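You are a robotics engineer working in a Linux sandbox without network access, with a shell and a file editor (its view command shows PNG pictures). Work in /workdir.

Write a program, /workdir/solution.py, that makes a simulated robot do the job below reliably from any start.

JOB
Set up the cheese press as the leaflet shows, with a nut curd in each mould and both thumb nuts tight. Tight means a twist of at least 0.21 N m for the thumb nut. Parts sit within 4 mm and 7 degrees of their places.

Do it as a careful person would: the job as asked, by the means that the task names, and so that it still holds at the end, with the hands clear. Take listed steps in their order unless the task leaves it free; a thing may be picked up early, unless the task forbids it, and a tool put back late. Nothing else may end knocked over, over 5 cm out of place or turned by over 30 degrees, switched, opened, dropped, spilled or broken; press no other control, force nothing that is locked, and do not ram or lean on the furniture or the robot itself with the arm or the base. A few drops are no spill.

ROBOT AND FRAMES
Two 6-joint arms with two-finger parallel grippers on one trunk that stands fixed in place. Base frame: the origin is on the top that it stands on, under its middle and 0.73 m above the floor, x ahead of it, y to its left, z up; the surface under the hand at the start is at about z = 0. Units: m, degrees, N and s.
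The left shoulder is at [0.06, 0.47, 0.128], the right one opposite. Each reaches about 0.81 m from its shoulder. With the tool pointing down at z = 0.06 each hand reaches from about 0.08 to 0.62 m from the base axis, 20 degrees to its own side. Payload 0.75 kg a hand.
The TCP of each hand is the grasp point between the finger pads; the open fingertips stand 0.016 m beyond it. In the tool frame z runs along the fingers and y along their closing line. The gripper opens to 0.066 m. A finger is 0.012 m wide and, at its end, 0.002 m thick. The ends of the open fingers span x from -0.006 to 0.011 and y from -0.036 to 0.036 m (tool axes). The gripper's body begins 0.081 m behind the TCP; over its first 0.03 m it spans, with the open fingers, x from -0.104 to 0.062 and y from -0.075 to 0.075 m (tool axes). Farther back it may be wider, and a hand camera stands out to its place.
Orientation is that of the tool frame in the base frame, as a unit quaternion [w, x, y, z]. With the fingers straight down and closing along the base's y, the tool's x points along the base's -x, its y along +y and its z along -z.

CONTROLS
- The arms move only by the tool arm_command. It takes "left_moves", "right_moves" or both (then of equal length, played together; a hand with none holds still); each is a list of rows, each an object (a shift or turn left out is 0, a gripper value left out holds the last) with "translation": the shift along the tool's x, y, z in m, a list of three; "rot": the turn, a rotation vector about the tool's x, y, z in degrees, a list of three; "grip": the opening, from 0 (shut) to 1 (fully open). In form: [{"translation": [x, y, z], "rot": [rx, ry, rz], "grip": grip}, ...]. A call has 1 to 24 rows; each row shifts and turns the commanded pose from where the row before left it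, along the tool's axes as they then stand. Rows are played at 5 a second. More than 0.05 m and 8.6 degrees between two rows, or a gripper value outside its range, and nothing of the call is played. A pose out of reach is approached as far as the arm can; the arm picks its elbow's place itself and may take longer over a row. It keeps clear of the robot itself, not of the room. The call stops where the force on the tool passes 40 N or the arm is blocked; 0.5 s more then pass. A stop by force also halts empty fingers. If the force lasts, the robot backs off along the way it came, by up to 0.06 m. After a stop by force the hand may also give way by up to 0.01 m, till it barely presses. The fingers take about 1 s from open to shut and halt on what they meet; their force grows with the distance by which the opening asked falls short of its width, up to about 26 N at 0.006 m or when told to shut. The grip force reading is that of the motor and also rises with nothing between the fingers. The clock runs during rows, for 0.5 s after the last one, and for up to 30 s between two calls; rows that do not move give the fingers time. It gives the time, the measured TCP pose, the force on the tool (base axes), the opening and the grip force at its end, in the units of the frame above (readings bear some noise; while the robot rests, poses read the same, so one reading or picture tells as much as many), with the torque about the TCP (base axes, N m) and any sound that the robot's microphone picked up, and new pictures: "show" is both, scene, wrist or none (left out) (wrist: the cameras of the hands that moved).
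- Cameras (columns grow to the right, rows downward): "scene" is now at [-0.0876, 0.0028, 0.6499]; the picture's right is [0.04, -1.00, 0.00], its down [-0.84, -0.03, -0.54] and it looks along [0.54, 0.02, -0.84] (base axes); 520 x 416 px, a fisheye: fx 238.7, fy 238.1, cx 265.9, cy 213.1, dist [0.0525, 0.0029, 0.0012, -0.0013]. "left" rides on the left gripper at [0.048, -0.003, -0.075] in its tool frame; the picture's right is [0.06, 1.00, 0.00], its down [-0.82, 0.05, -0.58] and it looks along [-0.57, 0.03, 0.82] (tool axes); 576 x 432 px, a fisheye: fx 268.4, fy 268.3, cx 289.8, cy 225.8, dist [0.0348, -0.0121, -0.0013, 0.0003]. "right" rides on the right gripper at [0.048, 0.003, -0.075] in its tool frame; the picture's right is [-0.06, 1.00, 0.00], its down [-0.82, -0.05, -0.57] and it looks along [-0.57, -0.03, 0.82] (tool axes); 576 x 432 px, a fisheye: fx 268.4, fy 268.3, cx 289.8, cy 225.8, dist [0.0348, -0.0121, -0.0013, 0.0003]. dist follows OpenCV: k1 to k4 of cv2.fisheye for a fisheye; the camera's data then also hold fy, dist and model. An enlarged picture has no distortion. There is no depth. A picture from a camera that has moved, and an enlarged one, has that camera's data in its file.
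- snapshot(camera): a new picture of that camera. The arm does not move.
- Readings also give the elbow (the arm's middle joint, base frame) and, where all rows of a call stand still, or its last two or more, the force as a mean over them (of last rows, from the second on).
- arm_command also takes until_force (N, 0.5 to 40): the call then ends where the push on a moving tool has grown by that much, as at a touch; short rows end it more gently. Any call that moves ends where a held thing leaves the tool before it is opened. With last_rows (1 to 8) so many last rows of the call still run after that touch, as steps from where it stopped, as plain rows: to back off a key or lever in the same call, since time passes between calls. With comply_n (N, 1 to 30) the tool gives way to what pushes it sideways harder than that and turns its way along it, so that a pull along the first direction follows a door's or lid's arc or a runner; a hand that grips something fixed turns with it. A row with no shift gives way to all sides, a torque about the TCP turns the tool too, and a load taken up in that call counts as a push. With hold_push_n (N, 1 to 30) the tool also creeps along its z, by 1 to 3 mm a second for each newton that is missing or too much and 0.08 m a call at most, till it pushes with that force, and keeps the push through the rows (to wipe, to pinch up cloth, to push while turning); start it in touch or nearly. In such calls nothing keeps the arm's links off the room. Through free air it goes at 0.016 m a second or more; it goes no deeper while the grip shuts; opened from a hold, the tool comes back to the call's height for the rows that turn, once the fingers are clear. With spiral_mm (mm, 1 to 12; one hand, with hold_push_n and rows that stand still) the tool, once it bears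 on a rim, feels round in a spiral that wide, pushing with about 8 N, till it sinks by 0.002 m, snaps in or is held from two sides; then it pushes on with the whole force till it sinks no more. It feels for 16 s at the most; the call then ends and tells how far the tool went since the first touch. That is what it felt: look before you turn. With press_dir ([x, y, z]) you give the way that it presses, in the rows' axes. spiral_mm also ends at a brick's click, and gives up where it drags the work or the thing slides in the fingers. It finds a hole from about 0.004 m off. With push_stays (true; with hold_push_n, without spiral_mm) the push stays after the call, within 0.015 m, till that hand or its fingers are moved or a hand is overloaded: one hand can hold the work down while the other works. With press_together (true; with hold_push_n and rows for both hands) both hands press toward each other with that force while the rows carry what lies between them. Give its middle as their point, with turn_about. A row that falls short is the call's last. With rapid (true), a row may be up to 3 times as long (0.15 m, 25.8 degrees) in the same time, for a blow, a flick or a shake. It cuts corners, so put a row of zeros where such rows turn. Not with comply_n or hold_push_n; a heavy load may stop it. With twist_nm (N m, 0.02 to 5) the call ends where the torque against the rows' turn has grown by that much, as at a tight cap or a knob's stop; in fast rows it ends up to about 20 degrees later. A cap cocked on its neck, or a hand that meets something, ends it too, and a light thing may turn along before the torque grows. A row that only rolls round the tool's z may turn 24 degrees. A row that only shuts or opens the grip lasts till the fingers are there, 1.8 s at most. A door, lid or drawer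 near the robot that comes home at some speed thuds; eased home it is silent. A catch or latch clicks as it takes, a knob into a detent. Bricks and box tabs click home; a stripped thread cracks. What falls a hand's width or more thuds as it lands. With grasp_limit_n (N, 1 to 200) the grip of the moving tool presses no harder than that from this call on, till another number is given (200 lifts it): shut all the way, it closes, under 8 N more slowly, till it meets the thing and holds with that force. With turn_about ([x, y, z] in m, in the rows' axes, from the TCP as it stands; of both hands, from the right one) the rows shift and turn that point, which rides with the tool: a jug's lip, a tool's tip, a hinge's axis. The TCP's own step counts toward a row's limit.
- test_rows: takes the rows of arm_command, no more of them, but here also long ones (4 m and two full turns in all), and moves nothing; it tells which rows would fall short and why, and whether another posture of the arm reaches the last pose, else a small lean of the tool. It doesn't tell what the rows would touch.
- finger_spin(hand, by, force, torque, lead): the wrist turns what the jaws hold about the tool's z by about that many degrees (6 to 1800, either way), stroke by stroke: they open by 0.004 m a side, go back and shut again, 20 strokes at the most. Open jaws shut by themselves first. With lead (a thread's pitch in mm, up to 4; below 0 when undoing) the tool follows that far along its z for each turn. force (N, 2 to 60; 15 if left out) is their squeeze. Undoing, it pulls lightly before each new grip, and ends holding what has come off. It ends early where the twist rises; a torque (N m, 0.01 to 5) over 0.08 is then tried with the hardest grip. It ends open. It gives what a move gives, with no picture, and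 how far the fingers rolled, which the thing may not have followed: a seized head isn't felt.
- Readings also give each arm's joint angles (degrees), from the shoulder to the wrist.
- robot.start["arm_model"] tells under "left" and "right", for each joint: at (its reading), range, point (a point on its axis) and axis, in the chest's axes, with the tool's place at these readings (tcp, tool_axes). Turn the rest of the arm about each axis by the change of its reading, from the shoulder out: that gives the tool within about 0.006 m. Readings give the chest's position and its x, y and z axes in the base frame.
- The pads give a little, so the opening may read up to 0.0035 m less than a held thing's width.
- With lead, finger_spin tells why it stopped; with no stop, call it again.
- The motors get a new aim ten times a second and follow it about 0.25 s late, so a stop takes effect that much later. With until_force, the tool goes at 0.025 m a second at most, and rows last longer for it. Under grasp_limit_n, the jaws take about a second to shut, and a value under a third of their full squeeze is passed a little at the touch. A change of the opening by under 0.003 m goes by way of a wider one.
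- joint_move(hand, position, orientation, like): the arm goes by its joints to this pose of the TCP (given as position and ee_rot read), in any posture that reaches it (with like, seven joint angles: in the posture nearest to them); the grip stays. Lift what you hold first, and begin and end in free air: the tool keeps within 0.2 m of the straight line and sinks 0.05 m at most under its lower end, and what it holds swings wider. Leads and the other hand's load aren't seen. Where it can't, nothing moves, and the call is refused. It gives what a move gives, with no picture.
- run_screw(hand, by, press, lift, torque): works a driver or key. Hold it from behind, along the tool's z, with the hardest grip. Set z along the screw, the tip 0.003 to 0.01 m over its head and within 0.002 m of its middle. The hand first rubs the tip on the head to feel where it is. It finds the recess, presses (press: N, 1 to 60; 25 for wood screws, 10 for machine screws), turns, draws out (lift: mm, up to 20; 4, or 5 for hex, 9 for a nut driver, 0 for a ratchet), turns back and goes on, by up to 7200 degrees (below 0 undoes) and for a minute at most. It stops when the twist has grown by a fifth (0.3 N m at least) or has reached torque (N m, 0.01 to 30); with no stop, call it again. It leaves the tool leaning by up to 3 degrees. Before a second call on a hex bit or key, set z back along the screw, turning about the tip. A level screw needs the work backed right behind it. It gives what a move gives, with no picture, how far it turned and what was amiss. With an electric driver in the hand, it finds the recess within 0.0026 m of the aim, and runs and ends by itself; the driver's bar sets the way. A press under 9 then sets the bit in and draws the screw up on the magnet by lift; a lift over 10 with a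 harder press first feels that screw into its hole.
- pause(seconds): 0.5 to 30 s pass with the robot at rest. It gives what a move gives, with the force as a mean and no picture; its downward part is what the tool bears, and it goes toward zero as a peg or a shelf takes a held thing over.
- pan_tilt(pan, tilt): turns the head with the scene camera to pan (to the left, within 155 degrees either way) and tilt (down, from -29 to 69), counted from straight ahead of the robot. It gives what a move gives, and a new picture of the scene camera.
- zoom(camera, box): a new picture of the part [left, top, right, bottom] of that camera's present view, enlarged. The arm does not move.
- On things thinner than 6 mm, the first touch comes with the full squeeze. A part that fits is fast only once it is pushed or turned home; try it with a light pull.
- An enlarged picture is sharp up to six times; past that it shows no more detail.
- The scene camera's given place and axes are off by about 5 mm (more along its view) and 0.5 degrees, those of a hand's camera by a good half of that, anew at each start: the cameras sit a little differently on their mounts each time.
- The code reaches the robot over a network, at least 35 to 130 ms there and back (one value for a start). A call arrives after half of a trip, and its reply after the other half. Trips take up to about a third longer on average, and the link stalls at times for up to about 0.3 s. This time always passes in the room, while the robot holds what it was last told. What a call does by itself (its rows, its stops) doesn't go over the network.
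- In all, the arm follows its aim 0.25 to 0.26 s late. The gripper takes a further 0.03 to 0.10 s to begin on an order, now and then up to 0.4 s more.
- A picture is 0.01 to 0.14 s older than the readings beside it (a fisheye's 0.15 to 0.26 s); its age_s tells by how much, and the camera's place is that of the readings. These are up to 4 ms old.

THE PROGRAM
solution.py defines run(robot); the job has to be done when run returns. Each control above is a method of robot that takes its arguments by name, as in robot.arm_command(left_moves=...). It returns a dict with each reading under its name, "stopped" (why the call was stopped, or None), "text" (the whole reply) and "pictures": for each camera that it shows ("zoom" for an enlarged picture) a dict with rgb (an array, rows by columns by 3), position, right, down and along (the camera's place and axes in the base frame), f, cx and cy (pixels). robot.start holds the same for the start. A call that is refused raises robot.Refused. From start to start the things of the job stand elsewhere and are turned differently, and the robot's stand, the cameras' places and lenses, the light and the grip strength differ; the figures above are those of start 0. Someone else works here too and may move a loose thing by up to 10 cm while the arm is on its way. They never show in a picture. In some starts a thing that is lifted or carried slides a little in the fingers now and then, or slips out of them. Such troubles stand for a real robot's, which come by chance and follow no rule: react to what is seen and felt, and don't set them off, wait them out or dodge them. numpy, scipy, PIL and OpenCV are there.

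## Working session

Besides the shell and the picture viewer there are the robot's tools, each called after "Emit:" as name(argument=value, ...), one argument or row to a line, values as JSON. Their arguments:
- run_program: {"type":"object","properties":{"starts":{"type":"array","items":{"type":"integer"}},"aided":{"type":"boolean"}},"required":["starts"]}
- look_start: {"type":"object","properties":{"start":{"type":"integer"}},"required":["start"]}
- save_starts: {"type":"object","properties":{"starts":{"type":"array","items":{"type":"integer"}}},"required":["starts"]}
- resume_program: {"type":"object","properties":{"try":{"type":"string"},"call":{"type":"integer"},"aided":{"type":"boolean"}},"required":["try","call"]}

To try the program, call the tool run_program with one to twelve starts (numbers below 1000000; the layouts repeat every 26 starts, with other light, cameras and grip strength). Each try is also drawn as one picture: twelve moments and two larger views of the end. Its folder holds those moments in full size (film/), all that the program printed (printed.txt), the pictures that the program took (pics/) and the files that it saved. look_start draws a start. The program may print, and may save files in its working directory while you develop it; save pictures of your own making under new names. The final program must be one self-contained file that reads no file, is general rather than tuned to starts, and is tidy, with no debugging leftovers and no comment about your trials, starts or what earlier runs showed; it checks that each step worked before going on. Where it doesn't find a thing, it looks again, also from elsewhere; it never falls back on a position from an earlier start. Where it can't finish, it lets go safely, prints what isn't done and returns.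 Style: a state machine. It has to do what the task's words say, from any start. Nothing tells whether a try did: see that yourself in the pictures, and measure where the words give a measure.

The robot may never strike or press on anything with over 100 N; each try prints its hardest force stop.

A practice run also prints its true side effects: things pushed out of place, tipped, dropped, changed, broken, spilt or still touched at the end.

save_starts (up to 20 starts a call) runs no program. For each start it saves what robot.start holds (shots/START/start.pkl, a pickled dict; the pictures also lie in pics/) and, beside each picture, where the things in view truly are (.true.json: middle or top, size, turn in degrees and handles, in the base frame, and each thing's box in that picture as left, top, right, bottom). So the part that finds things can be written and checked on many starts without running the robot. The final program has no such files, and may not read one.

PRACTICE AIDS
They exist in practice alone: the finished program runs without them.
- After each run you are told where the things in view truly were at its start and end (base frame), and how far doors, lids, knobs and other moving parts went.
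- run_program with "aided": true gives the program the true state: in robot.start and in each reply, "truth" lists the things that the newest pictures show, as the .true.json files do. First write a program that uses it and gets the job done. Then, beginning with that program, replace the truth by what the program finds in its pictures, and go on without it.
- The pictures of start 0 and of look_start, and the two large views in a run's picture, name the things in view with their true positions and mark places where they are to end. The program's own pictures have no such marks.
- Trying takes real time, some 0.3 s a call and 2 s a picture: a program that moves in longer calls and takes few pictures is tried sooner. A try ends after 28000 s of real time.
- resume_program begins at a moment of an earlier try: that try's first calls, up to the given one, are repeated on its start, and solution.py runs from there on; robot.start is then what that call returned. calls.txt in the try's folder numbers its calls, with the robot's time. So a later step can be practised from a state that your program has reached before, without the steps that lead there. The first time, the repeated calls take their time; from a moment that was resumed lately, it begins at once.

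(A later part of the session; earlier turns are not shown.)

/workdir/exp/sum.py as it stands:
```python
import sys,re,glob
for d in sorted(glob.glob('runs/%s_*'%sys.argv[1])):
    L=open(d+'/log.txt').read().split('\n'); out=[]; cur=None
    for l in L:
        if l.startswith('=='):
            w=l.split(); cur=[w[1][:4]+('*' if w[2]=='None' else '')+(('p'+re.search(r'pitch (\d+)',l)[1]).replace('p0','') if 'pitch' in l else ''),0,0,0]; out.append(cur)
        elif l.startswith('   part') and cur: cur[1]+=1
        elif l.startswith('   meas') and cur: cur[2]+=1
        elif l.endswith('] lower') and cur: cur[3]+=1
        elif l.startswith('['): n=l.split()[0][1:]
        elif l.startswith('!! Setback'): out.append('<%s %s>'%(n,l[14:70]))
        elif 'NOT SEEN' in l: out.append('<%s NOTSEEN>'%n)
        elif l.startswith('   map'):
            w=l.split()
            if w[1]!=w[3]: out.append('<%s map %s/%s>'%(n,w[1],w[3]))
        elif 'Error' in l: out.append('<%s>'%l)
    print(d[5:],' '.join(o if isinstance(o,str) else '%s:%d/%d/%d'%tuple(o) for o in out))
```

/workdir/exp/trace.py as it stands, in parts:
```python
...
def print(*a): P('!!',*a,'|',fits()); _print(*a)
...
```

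Emit:
run_program(
  starts=[104,105,106,107,108,109,110,111,112,113,114,116],
)

```text
start 104: the program ran to its end; ended at 1324 s after 1010 calls; force stops 0; side effects: none; picture: runs/032_start104/film.png
truly, at the start (base frame, m): press base middle [0.244, -0.188, 0.083], turned -100.0 degrees; drain disc middle [0.209, 0.179, 0.015], turned 125.0 degrees; drain disc middle [0.31, -0.369, 0.015], turned 46.0 degrees; cheese mould middle [0.418, 0.256, 0.035], turned -14.0 degrees; cheese mould middle [0.527, -0.401, 0.025], turned 159.0 degrees; nut curd middle [0.294, 0.003, 0.024], turned -63.0 degrees; nut curd middle [0.204, -0.019, 0.024], turned -178.0 degrees; wooden follower middle [0.373, 0.183, 0.028], turned 84.0 degrees; wooden follower middle [0.207, -0.44, 0.028], turned -165.0 degrees; press spring middle [0.459, -0.044, 0.022], turned 65.0 degrees; press spring middle [0.398, -0.402, 0.022], turned 111.0 degrees; cross bar middle [0.41, -0.067, 0.016], turned 91.0 degrees; thumb nut middle [0.311, 0.247, 0.018], turned -25.0 degrees; thumb nut middle [0.34, -0.474, 0.01], turned -155.0 degrees; green prep board middle [0.342, -0.102, 0.005], turned -91.0 degrees; cream cloth middle [0.357, 0.4, 0.009], its own corners [[0.234, 0.305, 0.001], [0.241, 0.456, 0.001], [0.479, 0.5, 0.001], [0.478, 0.34, 0.001]], 43% lying open
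truly, at the end (base frame, m): press base middle [0.244, -0.188, 0.083], turned -100.0 degrees; cheese mould middle [0.235, -0.23, 0.051], turned -74.0 degrees; cheese mould middle [0.252, -0.147, 0.051], turned 120.0 degrees; wooden follower middle [0.252, -0.146, 0.082], turned 144.0 degrees; wooden follower middle [0.236, -0.23, 0.082], turned -176.0 degrees; press spring middle [0.261, -0.089, 0.124], turned -55.0 degrees; press spring middle [0.226, -0.286, 0.124], turned 91.0 degrees; cross bar middle [0.244, -0.188, 0.106], turned 80.0 degrees; thumb nut middle [0.26, -0.09, 0.144], turned -42.0 degrees; thumb nut middle [0.227, -0.287, 0.144], turned -59.0 degrees; cream cloth middle [0.357, 0.4, 0.009], its own corners [[0.234, 0.305, 0.001], [0.241, 0.456, 0.001], [0.479, 0.5, 0.001], [0.478, 0.34, 0.001]], 43% lying open; red cloth middle [0.339, -0.614, 0.005], its own corners [[0.474, -0.544, 0.001], [0.467, -0.689, 0.001], [0.217, -0.715, 0.001], [0.209, -0.578, 0.001]], 56% lying open; green prep board middle [0.342, -0.101, 0.005], turned -91.0 degrees
Setback in reach: the follower is no longer where it was
The press is set up and both thumb nuts are tight.

start 105: the program ran to its end; ended at 1235 s after 944 calls; force stops 0; side effects: none; picture: runs/032_start105/film.png
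truly, at the start (base frame, m): press base middle [0.347, -0.128, 0.083], turned 90.0 degrees; drain disc middle [0.385, 0.216, 0.015], turned 28.0 degrees; drain disc middle [0.45, -0.435, 0.015], turned 107.0 degrees; cheese mould middle [0.178, 0.028, 0.032], turned 0.0 degrees; cheese mould middle [0.164, -0.258, 0.03], turned -70.0 degrees; nut curd middle [0.179, 0.202, 0.021], turned 90.0 degrees; nut curd middle [0.243, -0.096, 0.024], turned -71.0 degrees; wooden follower middle [0.482, 0.007, 0.028], turned 0.0 degrees; wooden follower middle [0.289, -0.478, 0.026], turned 109.0 degrees; press spring middle [0.324, 0.198, 0.022], turned -58.0 degrees; press spring middle [0.48, -0.292, 0.022], turned -156.0 degrees; cross bar middle [0.425, -0.11, 0.016], turned -90.0 degrees; thumb nut middle [0.273, 0.248, 0.018], turned 138.0 degrees; thumb nut middle [0.546, -0.385, 0.008], turned 5.0 degrees; green prep board middle [0.35, -0.11, 0.005], turned -90.0 degrees; leaflet middle [0.623, -0.11, 0.133], turned -90.0 degrees
truly, at the end (base frame, m): press base middle [0.345, -0.126, 0.083], turned 91.0 degrees; cheese mould middle [0.345, -0.167, 0.051], turned -61.0 degrees; cheese mould middle [0.345, -0.084, 0.051], turned -9.0 degrees; wooden follower middle [0.346, -0.084, 0.082], turned 10.0 degrees; wooden follower middle [0.345, -0.167, 0.082], turned 78.0 degrees; press spring middle [0.343, -0.026, 0.124], turned -68.0 degrees; press spring middle [0.345, -0.225, 0.124], turned -176.0 degrees; cross bar middle [0.345, -0.126, 0.106], turned -90.0 degrees; thumb nut middle [0.344, -0.026, 0.144], turned 132.0 degrees; thumb nut middle [0.346, -0.226, 0.144], turned 50.0 degrees; cream cloth middle [0.357, 0.4, 0.009], its own corners [[0.234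, 0.305, 0.001], [0.241, 0.456, 0.001], [0.479, 0.5, 0.001], [0.478, 0.34, 0.001]], 43% lying open; red cloth middle [0.339, -0.614, 0.005], its own corners [[0.474, -0.544, 0.001], [0.467, -0.689, 0.001], [0.217, -0.715, 0.001], [0.209, -0.578, 0.001]], 56% lying open; green prep board middle [0.35, -0.11, 0.005], turned -90.0 degrees; leaflet middle [0.623, -0.11, 0.133], turned -90.0 degrees
Setback in reach: the disc is no longer where it was
The press is set up and both thumb nuts are tight.

start 106: the program ran to its end; ended at 1085 s after 851 calls; force stops 0; side effects: none; picture: runs/032_start106/film.png
truly, at the start (base frame, m): press base middle [0.298, -0.059, 0.083], turned -91.0 degrees; drain disc middle [0.136, 0.12, 0.005], turned 21.0 degrees; drain disc middle [0.282, -0.338, 0.015], turned 115.0 degrees; cheese mould middle [0.429, 0.157, 0.035], turned 109.0 degrees; cheese mould middle [0.405, -0.406, 0.035], turned 124.0 degrees; nut curd middle [0.349, 0.226, 0.024], turned 14.0 degrees; nut curd middle [0.172, -0.125, 0.021], turned 62.0 degrees; wooden follower middle [0.282, 0.274, 0.028], turned 172.0 degrees; wooden follower middle [0.205, -0.304, 0.028], turned -14.0 degrees; press spring middle [0.289, 0.141, 0.022], turned -127.0 degrees; press spring middle [0.163, -0.016, 0.008], turned -91.0 degrees; cross bar middle [0.418, -0.062, 0.016], turned -91.0 degrees; thumb nut middle [0.497, 0.291, 0.018], turned -75.0 degrees; thumb nut middle [0.47, -0.141, 0.018], turned -3.0 degrees; green prep board middle [0.343, -0.06, 0.005], turned -91.0 degrees; cream cloth middle [0.357, 0.45, 0.009], its own corners [[0.234, 0.355, 0.001], [0.241, 0.506, 0.001], [0.479, 0.551, 0.001], [0.478, 0.39, 0.001]], 43%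 lying open
truly, at the end (base frame, m): press base middle [0.299, -0.059, 0.083], turned -91.0 degrees; cheese mould middle [0.298, -0.102, 0.051], turned 108.0 degrees; cheese mould middle [0.3, -0.017, 0.051], turned 113.0 degrees; wooden follower middle [0.3, -0.018, 0.082], turned -169.0 degrees; wooden follower middle [0.299, -0.101, 0.082], turned -15.0 degrees; press spring middle [0.301, 0.041, 0.124], turned -149.0 degrees; press spring middle [0.297, -0.158, 0.124], turned -79.0 degrees; cross bar middle [0.299, -0.059, 0.106], turned -92.0 degrees; thumb nut middle [0.302, 0.041, 0.144], turned -175.0 degrees; thumb nut middle [0.297, -0.159, 0.144], turned 99.0 degrees; cream cloth middle [0.357, 0.45, 0.009], its own corners [[0.234, 0.355, 0.001], [0.241, 0.506, 0.001], [0.479, 0.551, 0.001], [0.478, 0.39, 0.001]], 43% lying open; red cloth middle [0.34, -0.564, 0.005], its own corners [[0.475, -0.494, 0.001], [0.468, -0.639, 0.001], [0.217, -0.665, 0.001], [0.21, -0.528, 0.001]], 56% lying open; green prep board middle [0.343, -0.06, 0.005], turned -91.0 degrees
Setback in reach: the curd is no longer where it was
The press is set up and both thumb nuts are tight.

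start 107: the program ran to its end; ended at 1507 s after 1127 calls; force stops 0; side effects: none; picture: runs/032_start107/film.png
truly, at the start (base frame, m): press base middle [0.238, -0.126, 0.082], turned -170.0 degrees; drain disc middle [0.17, 0.196, 0.01], turned 22.0 degrees; drain disc middle [0.394, -0.349, 0.015], turned 82.0 degrees; cheese mould middle [0.507, 0.353, 0.031], turned -165.0 degrees; cheese mould middle [0.262, 0.021, 0.035], turned -171.0 degrees; nut curd middle [0.36, 0.223, 0.024], turned 135.0 degrees; nut curd middle [0.249, -0.387, 0.02], turned 81.0 degrees; wooden follower middle [0.394, 0.364, 0.024], turned 175.0 degrees; wooden follower middle [0.165, 0.016, 0.018], turned 149.0 degrees; press spring middle [0.171, 0.25, 0.008], turned -90.0 degrees; press spring middle [0.502, -0.08, 0.022], turned 76.0 degrees; cross bar middle [0.463, 0.083, 0.016], turned 98.0 degrees; thumb nut middle [0.286, 0.314, 0.018], turned -92.0 degrees; thumb nut middle [0.377, -0.287, 0.018], turned -122.0 degrees; green prep board middle [0.35, -0.01, 0.005], turned -90.0 degrees; cream cloth middle [0.357, 0.5, 0.009], its own corners [[0.234, 0.405, 0.001], [0.241, 0.556, 0.001], [0.479, 0.6, 0.001], [0.478, 0.44, 0.001]], 43% lying open
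truly, at the end (base frame, m): press base middle [0.238, -0.126, 0.082], turned -171.0 degrees; cheese mould middle [0.198, -0.131, 0.049], turned 37.0 degrees; cheese mould middle [0.28, -0.12, 0.05], turned -173.0 degrees; wooden follower middle [0.279, -0.119, 0.081], turned -129.0 degrees; wooden follower middle [0.196, -0.131, 0.08], turned 147.0 degrees; press spring middle [0.337, -0.11, 0.124], turned 116.0 degrees; press spring middle [0.139, -0.141, 0.121], turned 28.0 degrees; cross bar middle [0.237, -0.125, 0.105], turned -171.0 degrees; thumb nut middle [0.336, -0.111, 0.144], turned -160.0 degrees; thumb nut middle [0.139, -0.14, 0.141], turned -24.0 degrees; cream cloth middle [0.357, 0.5, 0.009], its own corners [[0.234, 0.405, 0.001], [0.241, 0.556, 0.001], [0.479, 0.6, 0.001], [0.478, 0.44, 0.001]], 43% lying open; red cloth middle [0.339, -0.514, 0.005], its own corners [[0.474, -0.444, 0.001], [0.467, -0.589, 0.001], [0.217, -0.615, 0.001], [0.209, -0.478, 0.001]], 56% lying open; green prep board middle [0.35, -0.01, 0.005], turned -90.0 degrees
Setback in reach: the disc is no longer where it was
The press is set up and both thumb nuts are tight.

start 108: the program ran to its end; ended at 1098 s after 788 calls; force stops 0; side effects: none; picture: runs/032_start108/film.png
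truly, at the start (base frame, m): press base middle [0.305, -0.06, 0.083], turned -90.0 degrees; drain disc middle [0.204, 0.262, 0.015], turned 158.0 degrees; drain disc middle [0.271, -0.344, 0.015], turned 12.0 degrees; cheese mould middle [0.341, 0.288, 0.035], turned 168.0 degrees; cheese mould middle [0.509, -0.428, 0.03], turned -102.0 degrees; nut curd middle [0.421, 0.059, 0.024], turned 28.0 degrees; nut curd middle [0.178, -0.091, 0.021], turned -79.0 degrees; wooden follower middle [0.489, 0.228, 0.028], turned -167.0 degrees; wooden follower middle [0.191, -0.364, 0.028], turned -153.0 degrees; press spring middle [0.167, 0.027, 0.012], turned 131.0 degrees; press spring middle [0.392, -0.417, 0.022], turned -158.0 degrees; cross bar middle [0.42, -0.171, 0.016], turned -105.0 degrees; thumb nut middle [0.262, 0.106, 0.018], turned 71.0 degrees; thumb nut middle [0.242, -0.248, 0.018], turned -91.0 degrees; green prep board middle [0.35, -0.06, 0.005], turned -90.0 degrees; leaflet middle [0.623, -0.06, 0.133], turned -90.0 degrees
truly, at the end (base frame, m): press base middle [0.306, -0.06, 0.083], turned -91.0 degrees; cheese mould middle [0.305, -0.101, 0.051], turned 155.0 degrees; cheese mould middle [0.307, -0.017, 0.051], turned -166.0 degrees; wooden follower middle [0.308, -0.017, 0.082], turned -138.0 degrees; wooden follower middle [0.306, -0.101, 0.082], turned -154.0 degrees; press spring middle [0.306, 0.04, 0.124], turned 119.0 degrees; press spring middle [0.305, -0.159, 0.124], turned -169.0 degrees; cross bar middle [0.306, -0.06, 0.106], turned -91.0 degrees; thumb nut middle [0.307, 0.04, 0.144], turned 172.0 degrees; thumb nut middle [0.305, -0.16, 0.144], turned 2.0 degrees; cream cloth middle [0.357, 0.45, 0.009], its own corners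 [[0.234, 0.355, 0.001], [0.241, 0.506, 0.001], [0.479, 0.551, 0.001], [0.478, 0.39, 0.001]], 43% lying open; red cloth middle [0.34, -0.564, 0.005], its own corners [[0.475, -0.494, 0.001], [0.468, -0.639, 0.001], [0.217, -0.665, 0.001], [0.21, -0.528, 0.001]], 56% lying open; green prep board middle [0.35, -0.06, 0.005], turned -90.0 degrees
The press is set up and both thumb nuts are tight.

start 109: the program ran to its end; ended at 1042 s after 811 calls; force stops 0; side effects: none; picture: runs/032_start109/film.png
truly, at the start (base frame, m): press base middle [0.305, -0.01, 0.083], turned -90.0 degrees; drain disc middle [0.192, 0.267, 0.015], turned 69.0 degrees; drain disc middle [0.194, -0.296, 0.015], turned 54.0 degrees; cheese mould middle [0.171, 0.165, 0.031], turned -23.0 degrees; cheese mould middle [0.192, -0.069, 0.035], turned -1.0 degrees; nut curd middle [0.43, 0.163, 0.024], turned -95.0 degrees; nut curd middle [0.435, -0.368, 0.024], turned 165.0 degrees; wooden follower middle [0.352, 0.294, 0.028], turned -120.0 degrees; wooden follower middle [0.281, -0.24, 0.028], turned -75.0 degrees; press spring middle [0.258, 0.363, 0.012], turned 88.0 degrees; press spring middle [0.269, -0.296, 0.022], turned 2.0 degrees; cross bar middle [0.425, -0.01, 0.016], turned -90.0 degrees; thumb nut middle [0.506, 0.329, 0.018], turned 129.0 degrees; thumb nut middle [0.491, -0.049, 0.018], turned 52.0 degrees; green prep board middle [0.35, -0.01, 0.005], turned -90.0 degrees; cream cloth middle [0.357, 0.5, 0.009], its own corners [[0.234, 0.405, 0.001], [0.241, 0.556, 0.001], [0.479, 0.601, 0.001], [0.478, 0.44, 0.001]], 43% lying open
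truly, at the end (base frame, m): press base middle [0.305, -0.01, 0.083], turned -90.0 degrees; cheese mould middle [0.306, 0.033, 0.051], turned 32.0 degrees; cheese mould middle [0.305, -0.052, 0.051], turned -98.0 degrees; wooden follower middle [0.306, 0.033, 0.082], turned -110.0 degrees; wooden follower middle [0.306, -0.052, 0.082], turned -75.0 degrees; press spring middle [0.304, 0.091, 0.124], turned 89.0 degrees; press spring middle [0.305, -0.11, 0.124], turned -10.0 degrees; cross bar middle [0.304, -0.011, 0.106], turned -90.0 degrees; thumb nut middle [0.305, 0.09, 0.144], turned 31.0 degrees; thumb nut middle [0.305, -0.11, 0.144], turned 168.0 degrees; cream cloth middle [0.357, 0.5, 0.009], its own corners [[0.234, 0.405, 0.001], [0.241, 0.556, 0.001], [0.479, 0.601, 0.001], [0.478, 0.44, 0.001]], 43% lying open; red cloth middle [0.34, -0.514, 0.005], its own corners [[0.475, -0.444, 0.001], [0.468, -0.589, 0.001], [0.217, -0.615, 0.001], [0.21, -0.478, 0.001]], 56% lying open; green prep board middle [0.35, -0.01, 0.005], turned -90.0 degrees
The press is set up and both thumb nuts are tight.

start 110: the program ran to its end; ended at 1134 s after 785 calls; force stops 0; side effects: none; picture: runs/032_start110/film.png
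truly, at the start (base frame, m): press base middle [0.283, 0.055, 0.083], turned -80.0 degrees; drain disc middle [0.179, 0.285, 0.012], turned 142.0 degrees; drain disc middle [0.178, -0.282, 0.012], turned 86.0 degrees; cheese mould middle [0.299, 0.283, 0.035], turned 89.0 degrees; cheese mould middle [0.536, -0.343, 0.03], turned -31.0 degrees; nut curd middle [0.161, 0.178, 0.014], turned -145.0 degrees; nut curd middle [0.158, -0.101, 0.014], turned 153.0 degrees; wooden follower middle [0.395, 0.152, 0.028], turned -88.0 degrees; wooden follower middle [0.43, -0.265, 0.028], turned -27.0 degrees; press spring middle [0.338, 0.369, 0.012], turned 130.0 degrees; press spring middle [0.309, -0.178, 0.022], turned -59.0 degrees; cross bar middle [0.425, -0.01, 0.016], turned -90.0 degrees; thumb nut middle [0.498, 0.325, 0.018], turned -4.0 degrees; thumb nut middle [0.347, -0.124, 0.018], turned 86.0 degrees; red cloth middle [0.339, -0.514, 0.005], its own corners [[0.474, -0.444, 0.001], [0.467, -0.589, 0.001], [0.217, -0.615, 0.001], [0.209, -0.478, 0.001]], 56% lying open; cream cloth middle [0.357, 0.5, 0.009], its own corners [[0.234, 0.405, 0.001], [0.241, 0.556, 0.001], [0.479, 0.6, 0.001], [0.478, 0.44, 0.001]], 43% lying open
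truly, at the end (base frame, m): press base middle [0.283, 0.055, 0.083], turned -80.0 degrees; cheese mould middle [0.291, 0.015, 0.051], turned 110.0 degrees; cheese mould middle [0.276, 0.097, 0.051], turned 27.0 degrees; wooden follower middle [0.276, 0.097, 0.082], turned -68.0 degrees; wooden follower middle [0.292, 0.015, 0.082], turned -46.0 degrees; press spring middle [0.266, 0.153, 0.124], turned 141.0 degrees; press spring middle [0.3, -0.043, 0.124], turned -69.0 degrees; cross bar middle [0.283, 0.054, 0.106], turned -80.0 degrees; thumb nut middle [0.267, 0.154, 0.144], turned -106.0 degrees; thumb nut middle [0.3, -0.044, 0.144], turned -177.0 degrees; cream cloth middle [0.357, 0.5, 0.009], its own corners [[0.234, 0.405, 0.001], [0.241, 0.556, 0.001], [0.479, 0.6, 0.001], [0.478, 0.44, 0.001]], 43% lying open; red cloth middle [0.339, -0.514, 0.005], its own corners [[0.474, -0.444, 0.001], [0.467, -0.589, 0.001], [0.217, -0.615, 0.001], [0.209, -0.478, 0.001]], 56% lying open; green prep board middle [0.35, -0.01, 0.005], turned -90.0 degrees
The press is set up and both thumb nuts are tight.

start 111: the program ran to its end; ended at 1270 s after 954 calls; force stops 0; side effects: none; picture: runs/032_start111/film.png
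truly, at the start (base frame, m): press base middle [0.293, -0.146, 0.083], turned 41.0 degrees; drain disc middle [0.405, 0.06, 0.015], turned 45.0 degrees; drain disc middle [0.184, -0.319, 0.013], turned -155.0 degrees; cheese mould middle [0.166, 0.056, 0.03], turned 74.0 degrees; cheese mould middle [0.375, -0.37, 0.035], turned 134.0 degrees; nut curd middle [0.523, 0.184, 0.02], turned 78.0 degrees; nut curd middle [0.176, -0.39, 0.02], turned 1.0 degrees; wooden follower middle [0.324, 0.207, 0.028], turned 22.0 degrees; wooden follower middle [0.22, -0.461, 0.028], turned 168.0 degrees; press spring middle [0.405, 0.271, 0.008], turned 2.0 degrees; press spring middle [0.482, -0.327, 0.022], turned -151.0 degrees; cross bar middle [0.477, -0.127, 0.016], turned -100.0 degrees; thumb nut middle [0.178, 0.2, 0.01], turned 25.0 degrees; thumb nut middle [0.462, -0.435, 0.018], turned 69.0 degrees; red cloth middle [0.339, -0.614, 0.005], its own corners [[0.474, -0.544, 0.001], [0.467, -0.689, 0.001], [0.217, -0.715, 0.001], [0.209, -0.578, 0.001]], 56% lying open; green prep board middle [0.35, -0.11, 0.005], turned -90.0 degrees
truly, at the end (base frame, m): press base middle [0.293, -0.146, 0.083], turned 41.0 degrees; cheese mould middle [0.261, -0.174, 0.051], turned -96.0 degrees; cheese mould middle [0.325, -0.119, 0.051], turned 115.0 degrees; wooden follower middle [0.326, -0.119, 0.082], turned 72.0 degrees; wooden follower middle [0.261, -0.174, 0.082], turned 169.0 degrees; press spring middle [0.368, -0.08, 0.124], turned -167.0 degrees; press spring middle [0.218, -0.21, 0.124], turned 178.0 degrees; cross bar middle [0.293, -0.145, 0.106], turned -140.0 degrees; thumb nut middle [0.369, -0.081, 0.144], turned 31.0 degrees; thumb nut middle [0.217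, -0.211, 0.144], turned 84.0 degrees; cream cloth middle [0.357, 0.4, 0.009], its own corners [[0.234, 0.305, 0.001], [0.241, 0.456, 0.001], [0.479, 0.5, 0.001], [0.478, 0.34, 0.001]], 43% lying open; red cloth middle [0.339, -0.614, 0.005], its own corners [[0.474, -0.544, 0.001], [0.467, -0.689, 0.001], [0.217, -0.715, 0.001], [0.209, -0.578, 0.001]], 56% lying open; green prep board middle [0.35, -0.11, 0.005], turned -90.0 degrees; leaflet middle [0.623, -0.11, 0.133], turned -90.0 degrees
The press is set up and both thumb nuts are tight.

start 112: the program ran to its end; ended at 1102 s after 779 calls; force stops 0; side effects: none; picture: runs/032_start112/film.png
truly, at the start (base frame, m): press base middle [0.303, 0.033, 0.083], turned -90.0 degrees; drain disc middle [0.375, 0.315, 0.015], turned 100.0 degrees; drain disc middle [0.322, -0.252, 0.015], turned 57.0 degrees; cheese mould middle [0.161, 0.32, 0.03], turned 107.0 degrees; cheese mould middle [0.537, -0.282, 0.03], turned -89.0 degrees; nut curd middle [0.458, 0.405, 0.02], turned 172.0 degrees; nut curd middle [0.444, -0.262, 0.024], turned 152.0 degrees; wooden follower middle [0.465, 0.249, 0.028], turned -100.0 degrees; wooden follower middle [0.194, -0.254, 0.028], turned -124.0 degrees; press spring middle [0.379, 0.16, 0.022], turned 54.0 degrees; press spring middle [0.19, 0.024, 0.022], turned 171.0 degrees; cross bar middle [0.477, 0.015, 0.016], turned -100.0 degrees; thumb nut middle [0.354, 0.226, 0.018], turned -169.0 degrees; thumb nut middle [0.192, -0.142, 0.018], turned 55.0 degrees; green prep board middle [0.348, 0.032, 0.005], turned -90.0 degrees; cream cloth middle [0.357, 0.55, 0.009], its own corners [[0.234, 0.455, 0.001], [0.241, 0.606, 0.001], [0.479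, 0.65, 0.001], [0.478, 0.49, 0.001]], 43% lying open
truly, at the end (base frame, m): press base middle [0.303, 0.033, 0.083], turned -90.0 degrees; cheese mould middle [0.303, -0.01, 0.051], turned 84.0 degrees; cheese mould middle [0.304, 0.073, 0.051], turned -160.0 degrees; nut curd middle [0.302, -0.011, 0.05], turned 129.0 degrees; wooden follower middle [0.304, 0.072, 0.082], turned -71.0 degrees; wooden follower middle [0.304, -0.01, 0.082], turned -127.0 degrees; press spring middle [0.304, 0.132, 0.124], turned 23.0 degrees; press spring middle [0.302, -0.067, 0.124], turned -171.0 degrees; cross bar middle [0.303, 0.033, 0.106], turned -90.0 degrees; thumb nut middle [0.304, 0.133, 0.144], turned 77.0 degrees; thumb nut middle [0.302, -0.067, 0.144], turned -170.0 degrees; red cloth middle [0.339, -0.464, 0.005], its own corners [[0.474, -0.394, 0.001], [0.467, -0.539, 0.001], [0.217, -0.565, 0.001], [0.209, -0.428, 0.001]], 56% lying open; cream cloth middle [0.357, 0.55, 0.009], its own corners [[0.234, 0.455, 0.001], [0.241, 0.606, 0.001], [0.479, 0.65, 0.001], [0.478, 0.49, 0.001]], 43% lying open; green prep board middle [0.348, 0.032, 0.005], turned -90.0 degrees
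The press is set up and both thumb nuts are tight.

start 113: the program ran to its end; ended at 1243 s after 851 calls; force stops 0; side effects: none; picture: runs/032_start113/film.png
truly, at the start (base frame, m): press base middle [0.252, 0.073, 0.082], turned 173.0 degrees; drain disc middle [0.31, 0.194, 0.015], turned 124.0 degrees; drain disc middle [0.427, -0.277, 0.015], turned 89.0 degrees; cheese mould middle [0.209, 0.332, 0.035], turned -171.0 degrees; cheese mould middle [0.347, -0.346, 0.035], turned 1.0 degrees; nut curd middle [0.481, 0.348, 0.024], turned 79.0 degrees; nut curd middle [0.524, -0.353, 0.02], turned 156.0 degrees; wooden follower middle [0.443, 0.221, 0.028], turned 22.0 degrees; wooden follower middle [0.169, -0.111, 0.023], turned -2.0 degrees; press spring middle [0.536, 0.233, 0.012], turned -135.0 degrees; press spring middle [0.484, -0.022, 0.022], turned 33.0 degrees; cross bar middle [0.425, -0.01, 0.016], turned -90.0 degrees; thumb nut middle [0.163, 0.236, 0.008], turned 157.0 degrees; thumb nut middle [0.343, -0.068, 0.018], turned -24.0 degrees; green prep board middle [0.35, -0.01, 0.005], turned -90.0 degrees; cream cloth middle [0.357, 0.5, 0.009], its own corners [[0.234, 0.405, 0.001], [0.241, 0.556, 0.001], [0.479, 0.601, 0.001], [0.478, 0.44, 0.001]], 43% lying open
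truly, at the end (base frame, m): press base middle [0.253, 0.072, 0.082], turned 172.0 degrees; cheese mould middle [0.294, 0.066, 0.05], turned -149.0 degrees; cheese mould middle [0.212, 0.078, 0.049], turned 132.0 degrees; wooden follower middle [0.212, 0.077, 0.08], turned 54.0 degrees; wooden follower middle [0.293, 0.066, 0.081], turned -40.0 degrees; press spring middle [0.154, 0.087, 0.121], turned 63.0 degrees; press spring middle [0.35, 0.058, 0.124], turned 69.0 degrees; cross bar middle [0.252, 0.072, 0.105], turned -8.0 degrees; thumb nut middle [0.153, 0.086, 0.141], turned 135.0 degrees; thumb nut middle [0.351, 0.059, 0.144], turned 76.0 degrees; cream cloth middle [0.357, 0.5, 0.009], its own corners [[0.234, 0.405, 0.001], [0.241, 0.556, 0.001], [0.479, 0.601, 0.001], [0.478, 0.44, 0.001]], 43% lying open; red cloth middle [0.34, -0.514, 0.005], its own corners [[0.475, -0.444, 0.001], [0.468, -0.589, 0.001], [0.217, -0.615, 0.001], [0.21, -0.478, 0.001]], 56% lying open; green prep board middle [0.35, -0.01, 0.005], turned -90.0 degrees
Setback in reach: the nut is no longer where it was
The press is set up and both thumb nuts are tight.

start 114: the program ran to its end; ended at 1061 s after 840 calls; force stops 0; side effects: none; picture: runs/032_start114/film.png
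truly, at the start (base frame, m): press base middle [0.305, -0.01, 0.083], turned -90.0 degrees; drain disc middle [0.399, 0.365, 0.011], turned 128.0 degrees; drain disc middle [0.187, -0.344, 0.014], turned -103.0 degrees; cheese mould middle [0.265, 0.317, 0.035], turned 155.0 degrees; cheese mould middle [0.512, -0.367, 0.031], turned -116.0 degrees; nut curd middle [0.36, 0.216, 0.024], turned 26.0 degrees; nut curd middle [0.262, -0.277, 0.024], turned 18.0 degrees; wooden follower middle [0.437, 0.207, 0.028], turned 170.0 degrees; wooden follower middle [0.369, -0.328, 0.028], turned 62.0 degrees; press spring middle [0.173, -0.018, 0.012], turned -162.0 degrees; press spring middle [0.273, -0.345, 0.022], turned 104.0 degrees; cross bar middle [0.425, -0.01, 0.016], turned -90.0 degrees; thumb nut middle [0.497, 0.183, 0.018], turned 2.0 degrees; thumb nut middle [0.179, -0.117, 0.01], turned 147.0 degrees; green prep board middle [0.35, -0.01, 0.005], turned -90.0 degrees; leaflet middle [0.627, -0.02, 0.133], turned -91.0 degrees
truly, at the end (base frame, m): press base middle [0.305, -0.01, 0.083], turned -90.0 degrees; cheese mould middle [0.305, 0.032, 0.051], turned -86.0 degrees; cheese mould middle [0.304, -0.053, 0.051], turned 164.0 degrees; wooden follower middle [0.306, 0.032, 0.082], turned -170.0 degrees; wooden follower middle [0.305, -0.052, 0.082], turned 51.0 degrees; press spring middle [0.304, 0.09, 0.124], turned 158.0 degrees; press spring middle [0.305, -0.109, 0.124], turned 103.0 degrees; cross bar middle [0.305, -0.01, 0.106], turned -90.0 degrees; thumb nut middle [0.305, 0.09, 0.144], turned -92.0 degrees; thumb nut middle [0.305, -0.11, 0.144], turned -118.0 degrees; cream cloth middle [0.357, 0.5, 0.009], its own corners [[0.234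, 0.405, 0.001], [0.241, 0.556, 0.001], [0.479, 0.601, 0.001], [0.478, 0.44, 0.001]], 43% lying open; red cloth middle [0.34, -0.514, 0.005], its own corners [[0.475, -0.444, 0.001], [0.468, -0.589, 0.001], [0.217, -0.615, 0.001], [0.21, -0.478, 0.001]], 56% lying open; green prep board middle [0.35, -0.01, 0.005], turned -90.0 degrees
Setback in carry: the disc sits badly in the fingers
The press is set up and both thumb nuts are tight.

start 116: the program ran to its end; ended at 1124 s after 814 calls; force stops 0; side effects: none; picture: runs/032_start116/film.png
truly, at the start (base frame, m): press base middle [0.305, -0.11, 0.083], turned -90.0 degrees; drain disc middle [0.141, -0.016, 0.005], turned -54.0 degrees; drain disc middle [0.416, -0.442, 0.015], turned -10.0 degrees; cheese mould middle [0.537, 0.207, 0.03], turned -17.0 degrees; cheese mould middle [0.375, -0.314, 0.035], turned -5.0 degrees; nut curd middle [0.273, 0.227, 0.024], turned -33.0 degrees; nut curd middle [0.217, -0.006, 0.024], turned -101.0 degrees; wooden follower middle [0.425, 0.054, 0.028], turned 79.0 degrees; wooden follower middle [0.326, -0.396, 0.028], turned 117.0 degrees; press spring middle [0.301, 0.113, 0.022], turned 27.0 degrees; press spring middle [0.177, -0.309, 0.012], turned 36.0 degrees; cross bar middle [0.425, -0.11, 0.016], turned -90.0 degrees; thumb nut middle [0.378, 0.185, 0.018], turned -173.0 degrees; thumb nut middle [0.217, -0.163, 0.018], turned -74.0 degrees; green prep board middle [0.35, -0.11, 0.005], turned -90.0 degrees; cream cloth middle [0.357, 0.4, 0.009], its own corners [[0.234, 0.305, 0.001], [0.241, 0.456, 0.001], [0.479, 0.501, 0.001], [0.478, 0.34, 0.001]], 43% lying open
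truly, at the end (base frame, m): press base middle [0.304, -0.109, 0.083], turned -89.0 degrees; cheese mould middle [0.305, -0.151, 0.051], turned 141.0 degrees; cheese mould middle [0.303, -0.068, 0.051], turned -14.0 degrees; wooden follower middle [0.304, -0.069, 0.082], turned -73.0 degrees; wooden follower middle [0.305, -0.152, 0.082], turned 108.0 degrees; press spring middle [0.303, -0.011, 0.124], turned -54.0 degrees; press spring middle [0.304, -0.209, 0.124], turned 29.0 degrees; cross bar middle [0.304, -0.11, 0.106], turned -89.0 degrees; thumb nut middle [0.303, -0.009, 0.144], turned 85.0 degrees; thumb nut middle [0.305, -0.209, 0.144], turned 62.0 degrees; cream cloth middle [0.357, 0.4, 0.009], its own corners [[0.234, 0.305, 0.001], [0.241, 0.456, 0.001], [0.479, 0.501, 0.001], [0.478, 0.34, 0.001]], 43% lying open; red cloth middle [0.34, -0.614, 0.005], its own corners [[0.475, -0.544, 0.001], [0.468, -0.689, 0.001], [0.217, -0.715, 0.001], [0.21, -0.578, 0.001]], 56% lying open; green prep board middle [0.35, -0.11, 0.005], turned -90.0 degrees; leaflet middle [0.632, -0.114, 0.133], turned -91.0 degrees
The press is set up and both thumb nuts are tight.
```

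```bash
cd /workdir; python3 exp/sum.py 032 | sed -E 's/ [a-z*]+(p[0-9]+)?:[345]\/[24]\/1//g; s/ perc:[045]\/0\/0//g' | cut -c1-400
```

```text
032_start104 foll:0/0/0 <358 reach: the follower is no longer where it was | all:0.58> bar:4/4/2 nut:9/2/1
032_start105 disc:1/0/0 <13 reach: the disc is no longer where it was | all:0.61/280> disc:4/6/1 bar:4/4/2 nutp15:9/4/1 perc:3/0/0
032_start106 curd:1/0/0 <176 reach: the curd is no longer where it was | all:0.66/368> foll:4/6/1 nut:9/2/1
032_start107 disc:0/0/0 <13 reach: the disc is no longer where it was | all:0.57/285> bar:4/6/2 nut:9/2/1
032_start108 curd:6/2/1 nut:9/2/1
032_start109 <0 map 12/13> <43 map 11/12> <83 map 10/11> nutp15:8/2/1
032_start110 nut:9/2/1
032_start111 bar:4/4/2 nut:9/4/1
032_start112 <0 map 12/13> nut:9/2/1
032_start113 nut:0/0/0 <564 reach: the nut is no longer where it was | all:0.64/194[> nutp15:9/2/1
032_start114 <25 carry: the disc sits badly in the fingers | > <28 NOTSEEN> <28 map 12/13> <50 NOTSEEN> nut:6/2/1 nut:9/4/1
032_start116 nutp15:9/2/1 perc:3/0/0
```

```bash
cd /workdir && head -60 runs/032_start114/log.txt | cut -c1-260
```

```text
[0 0s] begin
   seat set() OK base:0.78/562[-4.,,1.5,-0.,]  []
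   map 13 of 13 [('base', 303, -12, 83, 0), ('bar', 423, -13, 16, 0), ('disc', 400, 363, 11, 15), ('disc', 183, -346, 14, 24), ('curd', 258, -279, 24, 0), ('curd', 359, 213, 24, 0), ('follower', 365, -331, 28, 0), ('follower', 436, 204, 28, 0), ('mould', 266, 
== disc ('disc', 1) left cost 0.4 at [399.7 361.2   6.4] tilt 16 pitch 0 x 3 spot None
[13 8s] reach
   part 16 off [-14.8   3.  -49. ] all:0.69/441[1.2,0.4,-0.1] disc:0.89/74[-0.1,-0.1,0.3] col0.92
   part 18 off [ -9.4   0.3 -23.5] all:0.68/424[0.5,0.4,-0.2] disc:0.81/99[-0.1,-0.3,-0.1] col0.84
   part 20 off [-2.8 -0.  -5.1] all:0.68/391[0.1,-0.6,0.1] disc:0.84/103[-0.,-0.1,0.1] col0.90
   part 22 off [ 0.6 -2.9  2.7] all:0.69/376[0.2,-0.3,-0.1] disc:0.86/106[0.,-0.,-0.] col0.96
[22 36s] grasp
   held 25 w 45.9 [ 0.8 -0.2 15.4] [-0.5  0.9] all:0.71/302[0.7,0.7,-0.2] disc:0.82/85[-0.1,-0.3,0.4]
[25 39s] carry
!! Setback in carry: the disc sits badly in the fingers | 
[25 39s] recover
[28 44s] survey
   seat {('disc', 1)} NOT SEEN {('disc', 1)} base:0.79/562[-0.,0.,-0.] disc:04/172 c01 []
   map 12 of 13 []
[38 48s] put_aside
[38 48s] carry
[39 58s] align
   meas 40 rel [-0.4 -0.9 23.2] tilt [ 0.1 -1.9] miss 1.1 held [ 0.9  0.  15.7] all:0.80/184[-0.7,1.9,1.5] disc:0.79/83[0.2,0.,-0.1]
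      align rel [ 0.5 -1.2 17.9] tilt [ 0.3 -2. ] F [1.7, -1.2, 2.3]
      align rel [-0.  -1.2 14.9] tilt [ 0.1 -2. ] F [1.3, -1.3, 2.8]
      align rel [ 0.2 -0.7 11.8] tilt [ 0.1 -2. ] F [0.6, -1.3, 3.7]
      align rel [-0.2  0.5  8.3] tilt [ 0.5 -2.1] F [-0.5, -0.6, 2.6]
      align rel [0.2 1.2 4.7] tilt [ 0.2 -2.2] F [1.0, -0.2, 2.7]
      align rel [0.3 0.6 2.1] tilt [-0.1 -2. ] F [-0.7, 0.8, 7.1]
   meas 47 rel [0.5 0.2 1.9] tilt [-0.4 -1.8] miss 0.4 held [ 0.8  0.  15.6] all:0.79/169[-0.6,0.5,0.7] disc:0.82/82[0.,-0.,,0.1]
[47 64s] lower
   end 48 rel [0.6 0.1 1.8] tilt [-0.6 -1.8] held [ 0.8  0.1 15.6] all:0.79/168[-0.4,0.3,0.6] disc:0.84/83[0.,0.,-0.]
[48 64s] release
[49 66s] leave
[50 68s] survey
   seat {('disc', 1)} NOT SEEN {('disc', 1)} base:0.78/562[-0.,-0.,-0.] disc:04/172 c01 []
   map 13 of 13 [('disc', 466, 320, 15, 0)]
== disc ('disc', 1) left cost 0.3 at [466.4 320.2  10.2] tilt 0 pitch 0 x 3 spot None
[60 73s] reach
   part 63 off [  2.    1.3 -45.5] all:0.73/314[0.3,-1.2,-0.1] disc:0.85/69[-0.,-0.5,0.,] col0.98
   part 65 off [  0.5  -0.6 -16.8] all:0.72/304[-0.7,-0.3,-0.3] disc:0.84/101[-0.1,-0.,-0.1] col0.98
   part 67 off [-0.3 -0.2 -3.1] all:0.73/290[0.3,-0.3,-0.,] disc:0.83/104[0.1,-0.,-0.1] col0.98
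   part 69 off [-0.5  0.1  1.1] all:0.75/294[0.1,-0.1,-0.1] disc:0.83/104[0.,,0.,-0.1] col0.98
[69 90s] grasp
   held 72 w 45.5 [ 4.   0.1 17.5] [-0.4  0. ] all:0.79/183[-0.2,0.9,0.4] disc:0.83/89[0.1,0.1,-0.1]
[72 93s] carry
[74 103s] align
   meas 75 rel [ 1.7 -3.1 35.2] tilt [-0.3 -0.3] miss 3.6 held [ 4.1  0.2 17.5] all:0.82/358[-3.9,1.1,-3.4] disc:0.78/88[-0.,,0.1,-0.,] base:0.85/177[-0.1,-0.1,-0.3]
      align rel [ 0.8 -0.4 29.7] tilt [-0.2 -0.1] F [1.3, -1.7, 1.8]
      align rel [ 0.5 -0.3 26.2] tilt [-0.2 -0.1] F [0.5, -0.9, 2.2]
      align rel [-0.5 -0.5 20.6] tilt [0.2 0.1] F [2.5, -1.9, 2.4]
      align rel [-0.3 -0.3 17.4] tilt [0.4 0.1] F [0.8, -0.9, 2.5]
      align rel [ 0.3  0.2 12.5] tilt [-0.1 -0.1] F [-2.6, 1.9, 1.3]
      align rel [ 0.1 -0.2 10.2] tilt [-0.   0.1] F [0.6, -1.6, 1.9]
   meas 82 rel [-0.2 -0.4 10. ] tilt [0.  0.2] miss 0.4 held [ 4.1  0.2 17.5] all:0.84/306[-0.3,0.2,-0.4] disc:0.83/88[-0.,-0.,-0.] base:0.83/191[-0.1,0.,-0.1]
[82 109s] lower
      lower rel [-0.7  0.3  8.2] tilt [0.  0.2] F [0.5, -0.9, 3.0]
      lower rel [0.3 0.8 5.4] tilt [0.  0.2] F [1.2, -1.9, 2.8]
      lower rel [0.2 0.8 4.1] tilt [0.  0.2] F [1.0, -1.6, 2.4]
      lower rel [0.1 0.5 2.2] tilt [-0.   0.2] F [0.5, 0.0, 2.3]
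      lower rel [-0.1  0.4  0.8] tilt [0.  0.3] F [1.0, 0.2, 9.3]
   end 88 rel [-0.1  0.5  0.6] tilt [0.3 0.6] held [ 4.   0.2 17.6] all:0.81/289[0.2,-0.,-0.1] disc:0.83/83[0.1,-0.1,-0.1]
```

```bash
cd /workdir && for d in runs/032_start1*; do echo $d; grep -B1 "leave" $d/log.txt | grep stroke | tail -2 | sed -E 's/tool.*//' | rev | cut -c1-170 | rev; done; grep -h TEXT runs/032_start1*/log.txt | sed -E 's/TEXT [0-9]+//' | cut -c1-150 | sort | uniq -c | sort -rn | head
```

```text
runs/032_start104
runs/032_start105
runs/032_start106
runs/032_start107
runs/032_start108
runs/032_start109
runs/032_start110
runs/032_start111
runs/032_start112
runs/032_start113
runs/032_start114
runs/032_start116bash: rev: command not found
bash: rev: command not found
bash: rev: command not found
bash: rev: command not found
bash: rev: command not found
bash: rev: command not found
bash: rev: command not found
bash: rev: command not found
bash: rev: command not found
bash: rev: command not found
bash: rev: command not found
bash: rev: command not found
bash: rev: command not found
bash: rev: command not found
bash: rev: command not found
bash: rev: command not found
bash: rev: command not found
bash: rev: command not found
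bash: rev: command not found
bash: rev: command not found
bash: rev: command not found
bash: rev: command not found
bash: rev: command not found
bash: rev: command not found
```

```bash
cd /workdir && for d in runs/032_start1*; do echo $d; grep -B1 "leave" $d/log.txt | grep stroke | tail -2 | sed -E 's/tool.*//; s/\/[0-9]+//g' | python3 -c "
import sys
for l in sys.stdin: print(l.strip()[-170:])"; done; grep -h TEXT runs/032_start1*/log.txt | wc -l; grep stroke runs/032_start104/log.txt | cut -c1-200 | tail -12
```

```text
runs/032_start104
stroke 946 18:0.12 18:0.25 5:0.22 5:0.30 3:0.34 1:0.36 -49:-0.03
 3:-0.04 3:0.01 3:0.03 3:-0.02 3:0.02 -18:0.00 18:0.14 15:0.20 8:0.18 8:0.22 5:0.17 5:0.24 4:0.23 4:0.21 5:0.22 5:0.29 3:0.25 3:0.25 4:0.27 3:0.26 3:0.30 2:0.28 -97:-0.01
runs/032_start105
0.01 3:0.04 3:-0.03 3:0.01 -18:-0.01 18:0.03 18:0.04 18:0.04 18:0.06 18:0.02 18:0.05 18:0.04 18:0.05 18:0.04 18:0.06 18:0.13 16:0.19 9:0.26 4:0.29 3:0.27 3:0.32 -231:0.00
.01 3:0.02 3:-0.02 3:0.03 -18:0.00 18:0.13 16:0.15 13:0.14 13:0.11 15:0.18 10:0.22 5:0.18 5:0.20 8:0.16 8:0.15 12:0.20 8:0.22 5:0.25 4:0.21 4:0.26 4:0.33 1:0.30 -149:0.00
runs/032_start106
stroke 788 18:0.08 18:0.11 18:0.23 8:0.27 4:0.27 4:0.33 2:0.35 -73:-0.04
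stroke 837 3:-0.01 3:0.05 3:0.03 3:0.01 3:-0.03 3:0.01 -18:0.00 18:0.14 16:0.21 8:0.18 8:0.19 10:0.22 7:0.23 5:0.24 5:0.27 4:0.24 4:0.30 3:0.29 3:0.32 -89:0.01
runs/032_start107
stroke 1056 18:0.10 18:0.20 8:0.25 4:0.25 4:0.28 3:0.36 -56:-0.02
:-0.04 3:-0.04 -18:-0.01 18:0.17 10:0.15 10:0.18 9:0.19 7:0.18 7:0.22 5:0.28 3:0.19 3:0.26 3:0.25 3:0.25 4:0.25 4:0.26 3:0.22 3:0.22 5:0.20 5:0.27 3:0.30 2:0.30 -105:0.01
runs/032_start108
stroke 729 18:0.11 18:0.12 18:0.32 2:0.32 2:0.34 -59:-0.04
stroke 776 3:-0.01 3:-0.02 3:0.00 3:0.02 3:-0.03 3:0.04 -18:-0.05 18:0.09 18:0.15 14:0.18 10:0.19 9:0.18 9:0.23 5:0.23 5:0.23 5:0.26 4:0.31 2:0.26 2:0.32 -100:0.00
runs/032_start109
stroke 743 18:0.04 18:0.16 16:0.25 6:0.39 1:0.39 -60:-0.03
:0.02 3:0.01 3:0.04 3:-0.02 -18:-0.06 18:0.14 16:0.17 13:0.28 3:0.22 3:0.24 5:0.26 4:0.22 4:0.27 4:0.23 4:0.26 4:0.26 4:0.24 4:0.22 5:0.24 5:0.28 3:0.31 2:0.34 -103:-0.02
runs/032_start110
stroke 724 18:0.10 18:0.21 10:0.28 4:0.28 4:0.34 2:0.40 -56:0.00
ke 772 3:0.04 3:0.01 3:0.04 3:0.01 3:-0.04 3:0.00 -18:0.02 18:0.16 14:0.16 14:0.21 8:0.17 8:0.21 8:0.21 8:0.22 7:0.22 7:0.27 4:0.26 4:0.24 4:0.32 2:0.28 2:0.28 -105:-0.04
runs/032_start111
:0.04 3:0.01 3:0.02 3:0.00 3:0.04 3:0.03 -18:-0.02 18:0.03 18:0.03 18:0.07 18:0.09 18:0.03 18:0.04 18:0.02 18:0.09 18:0.08 18:0.15 16:0.26 5:0.27 4:0.37 1:0.29 -206:-0.01
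05 3:0.03 3:0.01 -18:-0.07 18:0.13 18:0.15 17:0.12 17:0.14 18:0.16 16:0.21 10:0.19 10:0.22 9:0.23 8:0.24 7:0.26 5:0.26 5:0.27 5:0.31 3:0.25 3:0.34 2:0.28 2:0.33 -175:0.02
runs/032_start112
stroke 722 18:0.06 18:0.12 18:0.32 3:0.32 3:0.33 -59:0.02
stroke 767 3:0.03 3:-0.02 3:0.03 3:0.02 3:0.05 3:0.03 -18:-0.03 18:0.16 15:0.20 10:0.20 10:0.21 9:0.22 8:0.30 3:0.22 3:0.24 6:0.31 3:0.30 3:0.30 -89:-0.02
runs/032_start113
.01 -18:-0.01 18:0.02 18:0.04 18:0.06 18:0.01 18:0.06 18:0.09 18:0.07 18:0.05 18:0.07 18:0.06 18:0.10 18:0.16 13:0.22 6:0.27 4:0.24 4:0.23 5:0.30 3:0.26 3:0.32 -252:-0.04
.03 3:0.04 3:0.02 3:0.03 3:0.02 3:0.00 -18:0.02 18:0.14 17:0.11 17:0.19 12:0.19 12:0.28 4:0.29 3:0.29 3:0.27 3:0.29 3:0.16 3:0.19 12:0.17 12:0.37 1:0.33 1:0.27 -123:-0.05
runs/032_start114
stroke 780 18:0.11 18:0.17 13:0.31 2:0.31 2:0.36 -54:0.00
stroke 828 3:0.00 3:0.03 3:-0.01 3:0.00 3:0.00 3:0.01 -18:-0.04 18:0.18 11:0.16 11:0.16 13:0.22 6:0.22 6:0.21 6:0.24 5:0.30 2:0.26 2:0.23 4:0.29 3:0.28 3:0.29 -90:0.00
runs/032_start116
stroke 748 18:0.06 18:0.15 14:0.27 3:0.28 3:0.33 -57:0.00
3 3:0.00 3:0.05 -18:0.01 18:0.13 17:0.20 9:0.17 9:0.20 9:0.18 9:0.22 6:0.25 4:0.26 4:0.32 2:0.24 2:0.25 4:0.30 3:0.25 3:0.31 2:0.30 2:0.24 3:0.24 5:0.30 3:0.35 -112:-0.06
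0
== perch ('nut', 1) right stroke 280 lean 0 [  62.4   14.5   85.7   -0.2   78.7 -136.6]
   stroke 893 280:0.06/28 -280:0.02/43 tool [0.1 0.5 7.1]
   stroke 896 280:0.03/27 -280:0.02/43 tool [1.2 0.8 8. ]
   stroke 899 280:0.01/28 -280:0.00/43 tool [2.3 0.5 7.9]
   stroke 902 280:0.03/28 -280:-0.02/43 tool [1.5 0.3 8.3]
   stroke 905 280:0.02/28 -280:0.04/43 tool [1.6 0.5 8.4]
   stroke 908 280:0.01/28 -280:-0.02/44 tool [1.3 0.3 8.9]
   stroke 911 273:0.02/28 -273:-0.01/43 tool [1.7 0.7 8.6]
   stroke 937 3:0.03/43 3:-0.02/43 3:0.02/43 3:-0.02/43 3:0.04/43 3:0.04/43 -18:-0.01/43 18:0.01/28 18:0.10/28 18:0.04/28 18:0.08/28 18:0.05/28 18:0.08/28 18:0.02/28 18:0.00/28 18:0.07/28 18:0.02/28 1
   stroke 946 18:0.12/28 18:0.25/28 5:0.22/28 5:0.30/28 3:0.34/28 1:0.36/28 -49:-0.03/44 tool [0.8 0.8 8.7]
== perch ('nut', -1) right stroke 280 lean 0 [  47.9  -18.7  126.2   -0.2   71.9 -136.3]
   stroke 996 3:0.00/46 3:-0.04/46 3:0.01/46 3:0.03/46 3:-0.02/46 3:0.02/46 -18:0.00/46 18:0.14/28 15:0.20/28 8:0.18/28 8:0.22/28 5:0.17/28 5:0.24/28 4:0.23/28 4:0.21/28 5:0.22/28 5:0.29/28 3:0.25/28 
```

```bash
cd /workdir && ls exp runs | tr '\n' ' '; ls runs/032_start104; cat runs/032_start104/printed.txt; grep -il "crack" runs/*/printed.txt runs/*/log.txt runs/*/calls.txt 2>/dev/null | head; ls shots | head -30; du -sh runs; df -h /workdir | tail -1
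```

```text
exp: a.py aid.py cmd.py collect.py defl.py det.py det2.py drop.py drop2.py e1.py e2.py e3.py fing.py g.py head.py mk.py mock.py noperch.py nut.py nut2.py nuts.pkl ov.py pic.py reach.py refchart.py reg.pkl sc.py seg.py side.py st.py state.py stop.py sum.py sur.pkl t1.py t10.py t11.py t12.py t2.py t3.py t4.py t5.py t6.py t7.py t8.py t9.py trace.py x.py  runs: 001_start0 003_start0 004_start0 005_start0 005_start10 005_start2 005_start3 005_start5 005_start7 006_start5 007_start9 008_start10 008_start3 009_start10 010_start10 011_start5 012_start5 013_start5 014_start5 015_start5 016_start5 017_start5 018_start5 019_start5 020_start5 021_start26 021_start27 021_start28 021_start29 021_start30 021_start32 021_start33 021_start34 021_start35 021_start36 021_start37 021_start38 022_start26 022_start28 023_start26 023_start28 023_start32 024_start26 024_start27 024_start28 024_start29 024_start30 024_start31 025_start27 025_start33 025_start34 025_start35 025_start36 025_start37 025_start38 025_start52 026_start27 027_start33 028_start33 029_start53 029_start54 029_start55 029_start56 029_start57 029_start58 029_start59 029_start60 029_start61 029_start62 029_start63 029_start64 030_start78 030_start80 030_start82 030_start84 030_start85 030_start88 031_start79 031_start83 031_start86 031_start89 031_start90 032_start104 032_start105 032_start106 032_start107 032_start108 032_start109 032_start110 032_start111 032_start112 032_start113 032_start114 032_start116 calls.txt
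film
film.png
log.txt
pics
printed.txt
rec.pkl
solution.py
states.pkl
Setback in reach: the follower is no longer where it was
The press is set up and both thumb nuts are tight.
0
1
10
11
12
2
3
4
5
6
7
8
9
14G	runs
/dev/vda        252G   16G   66G  20% /
```

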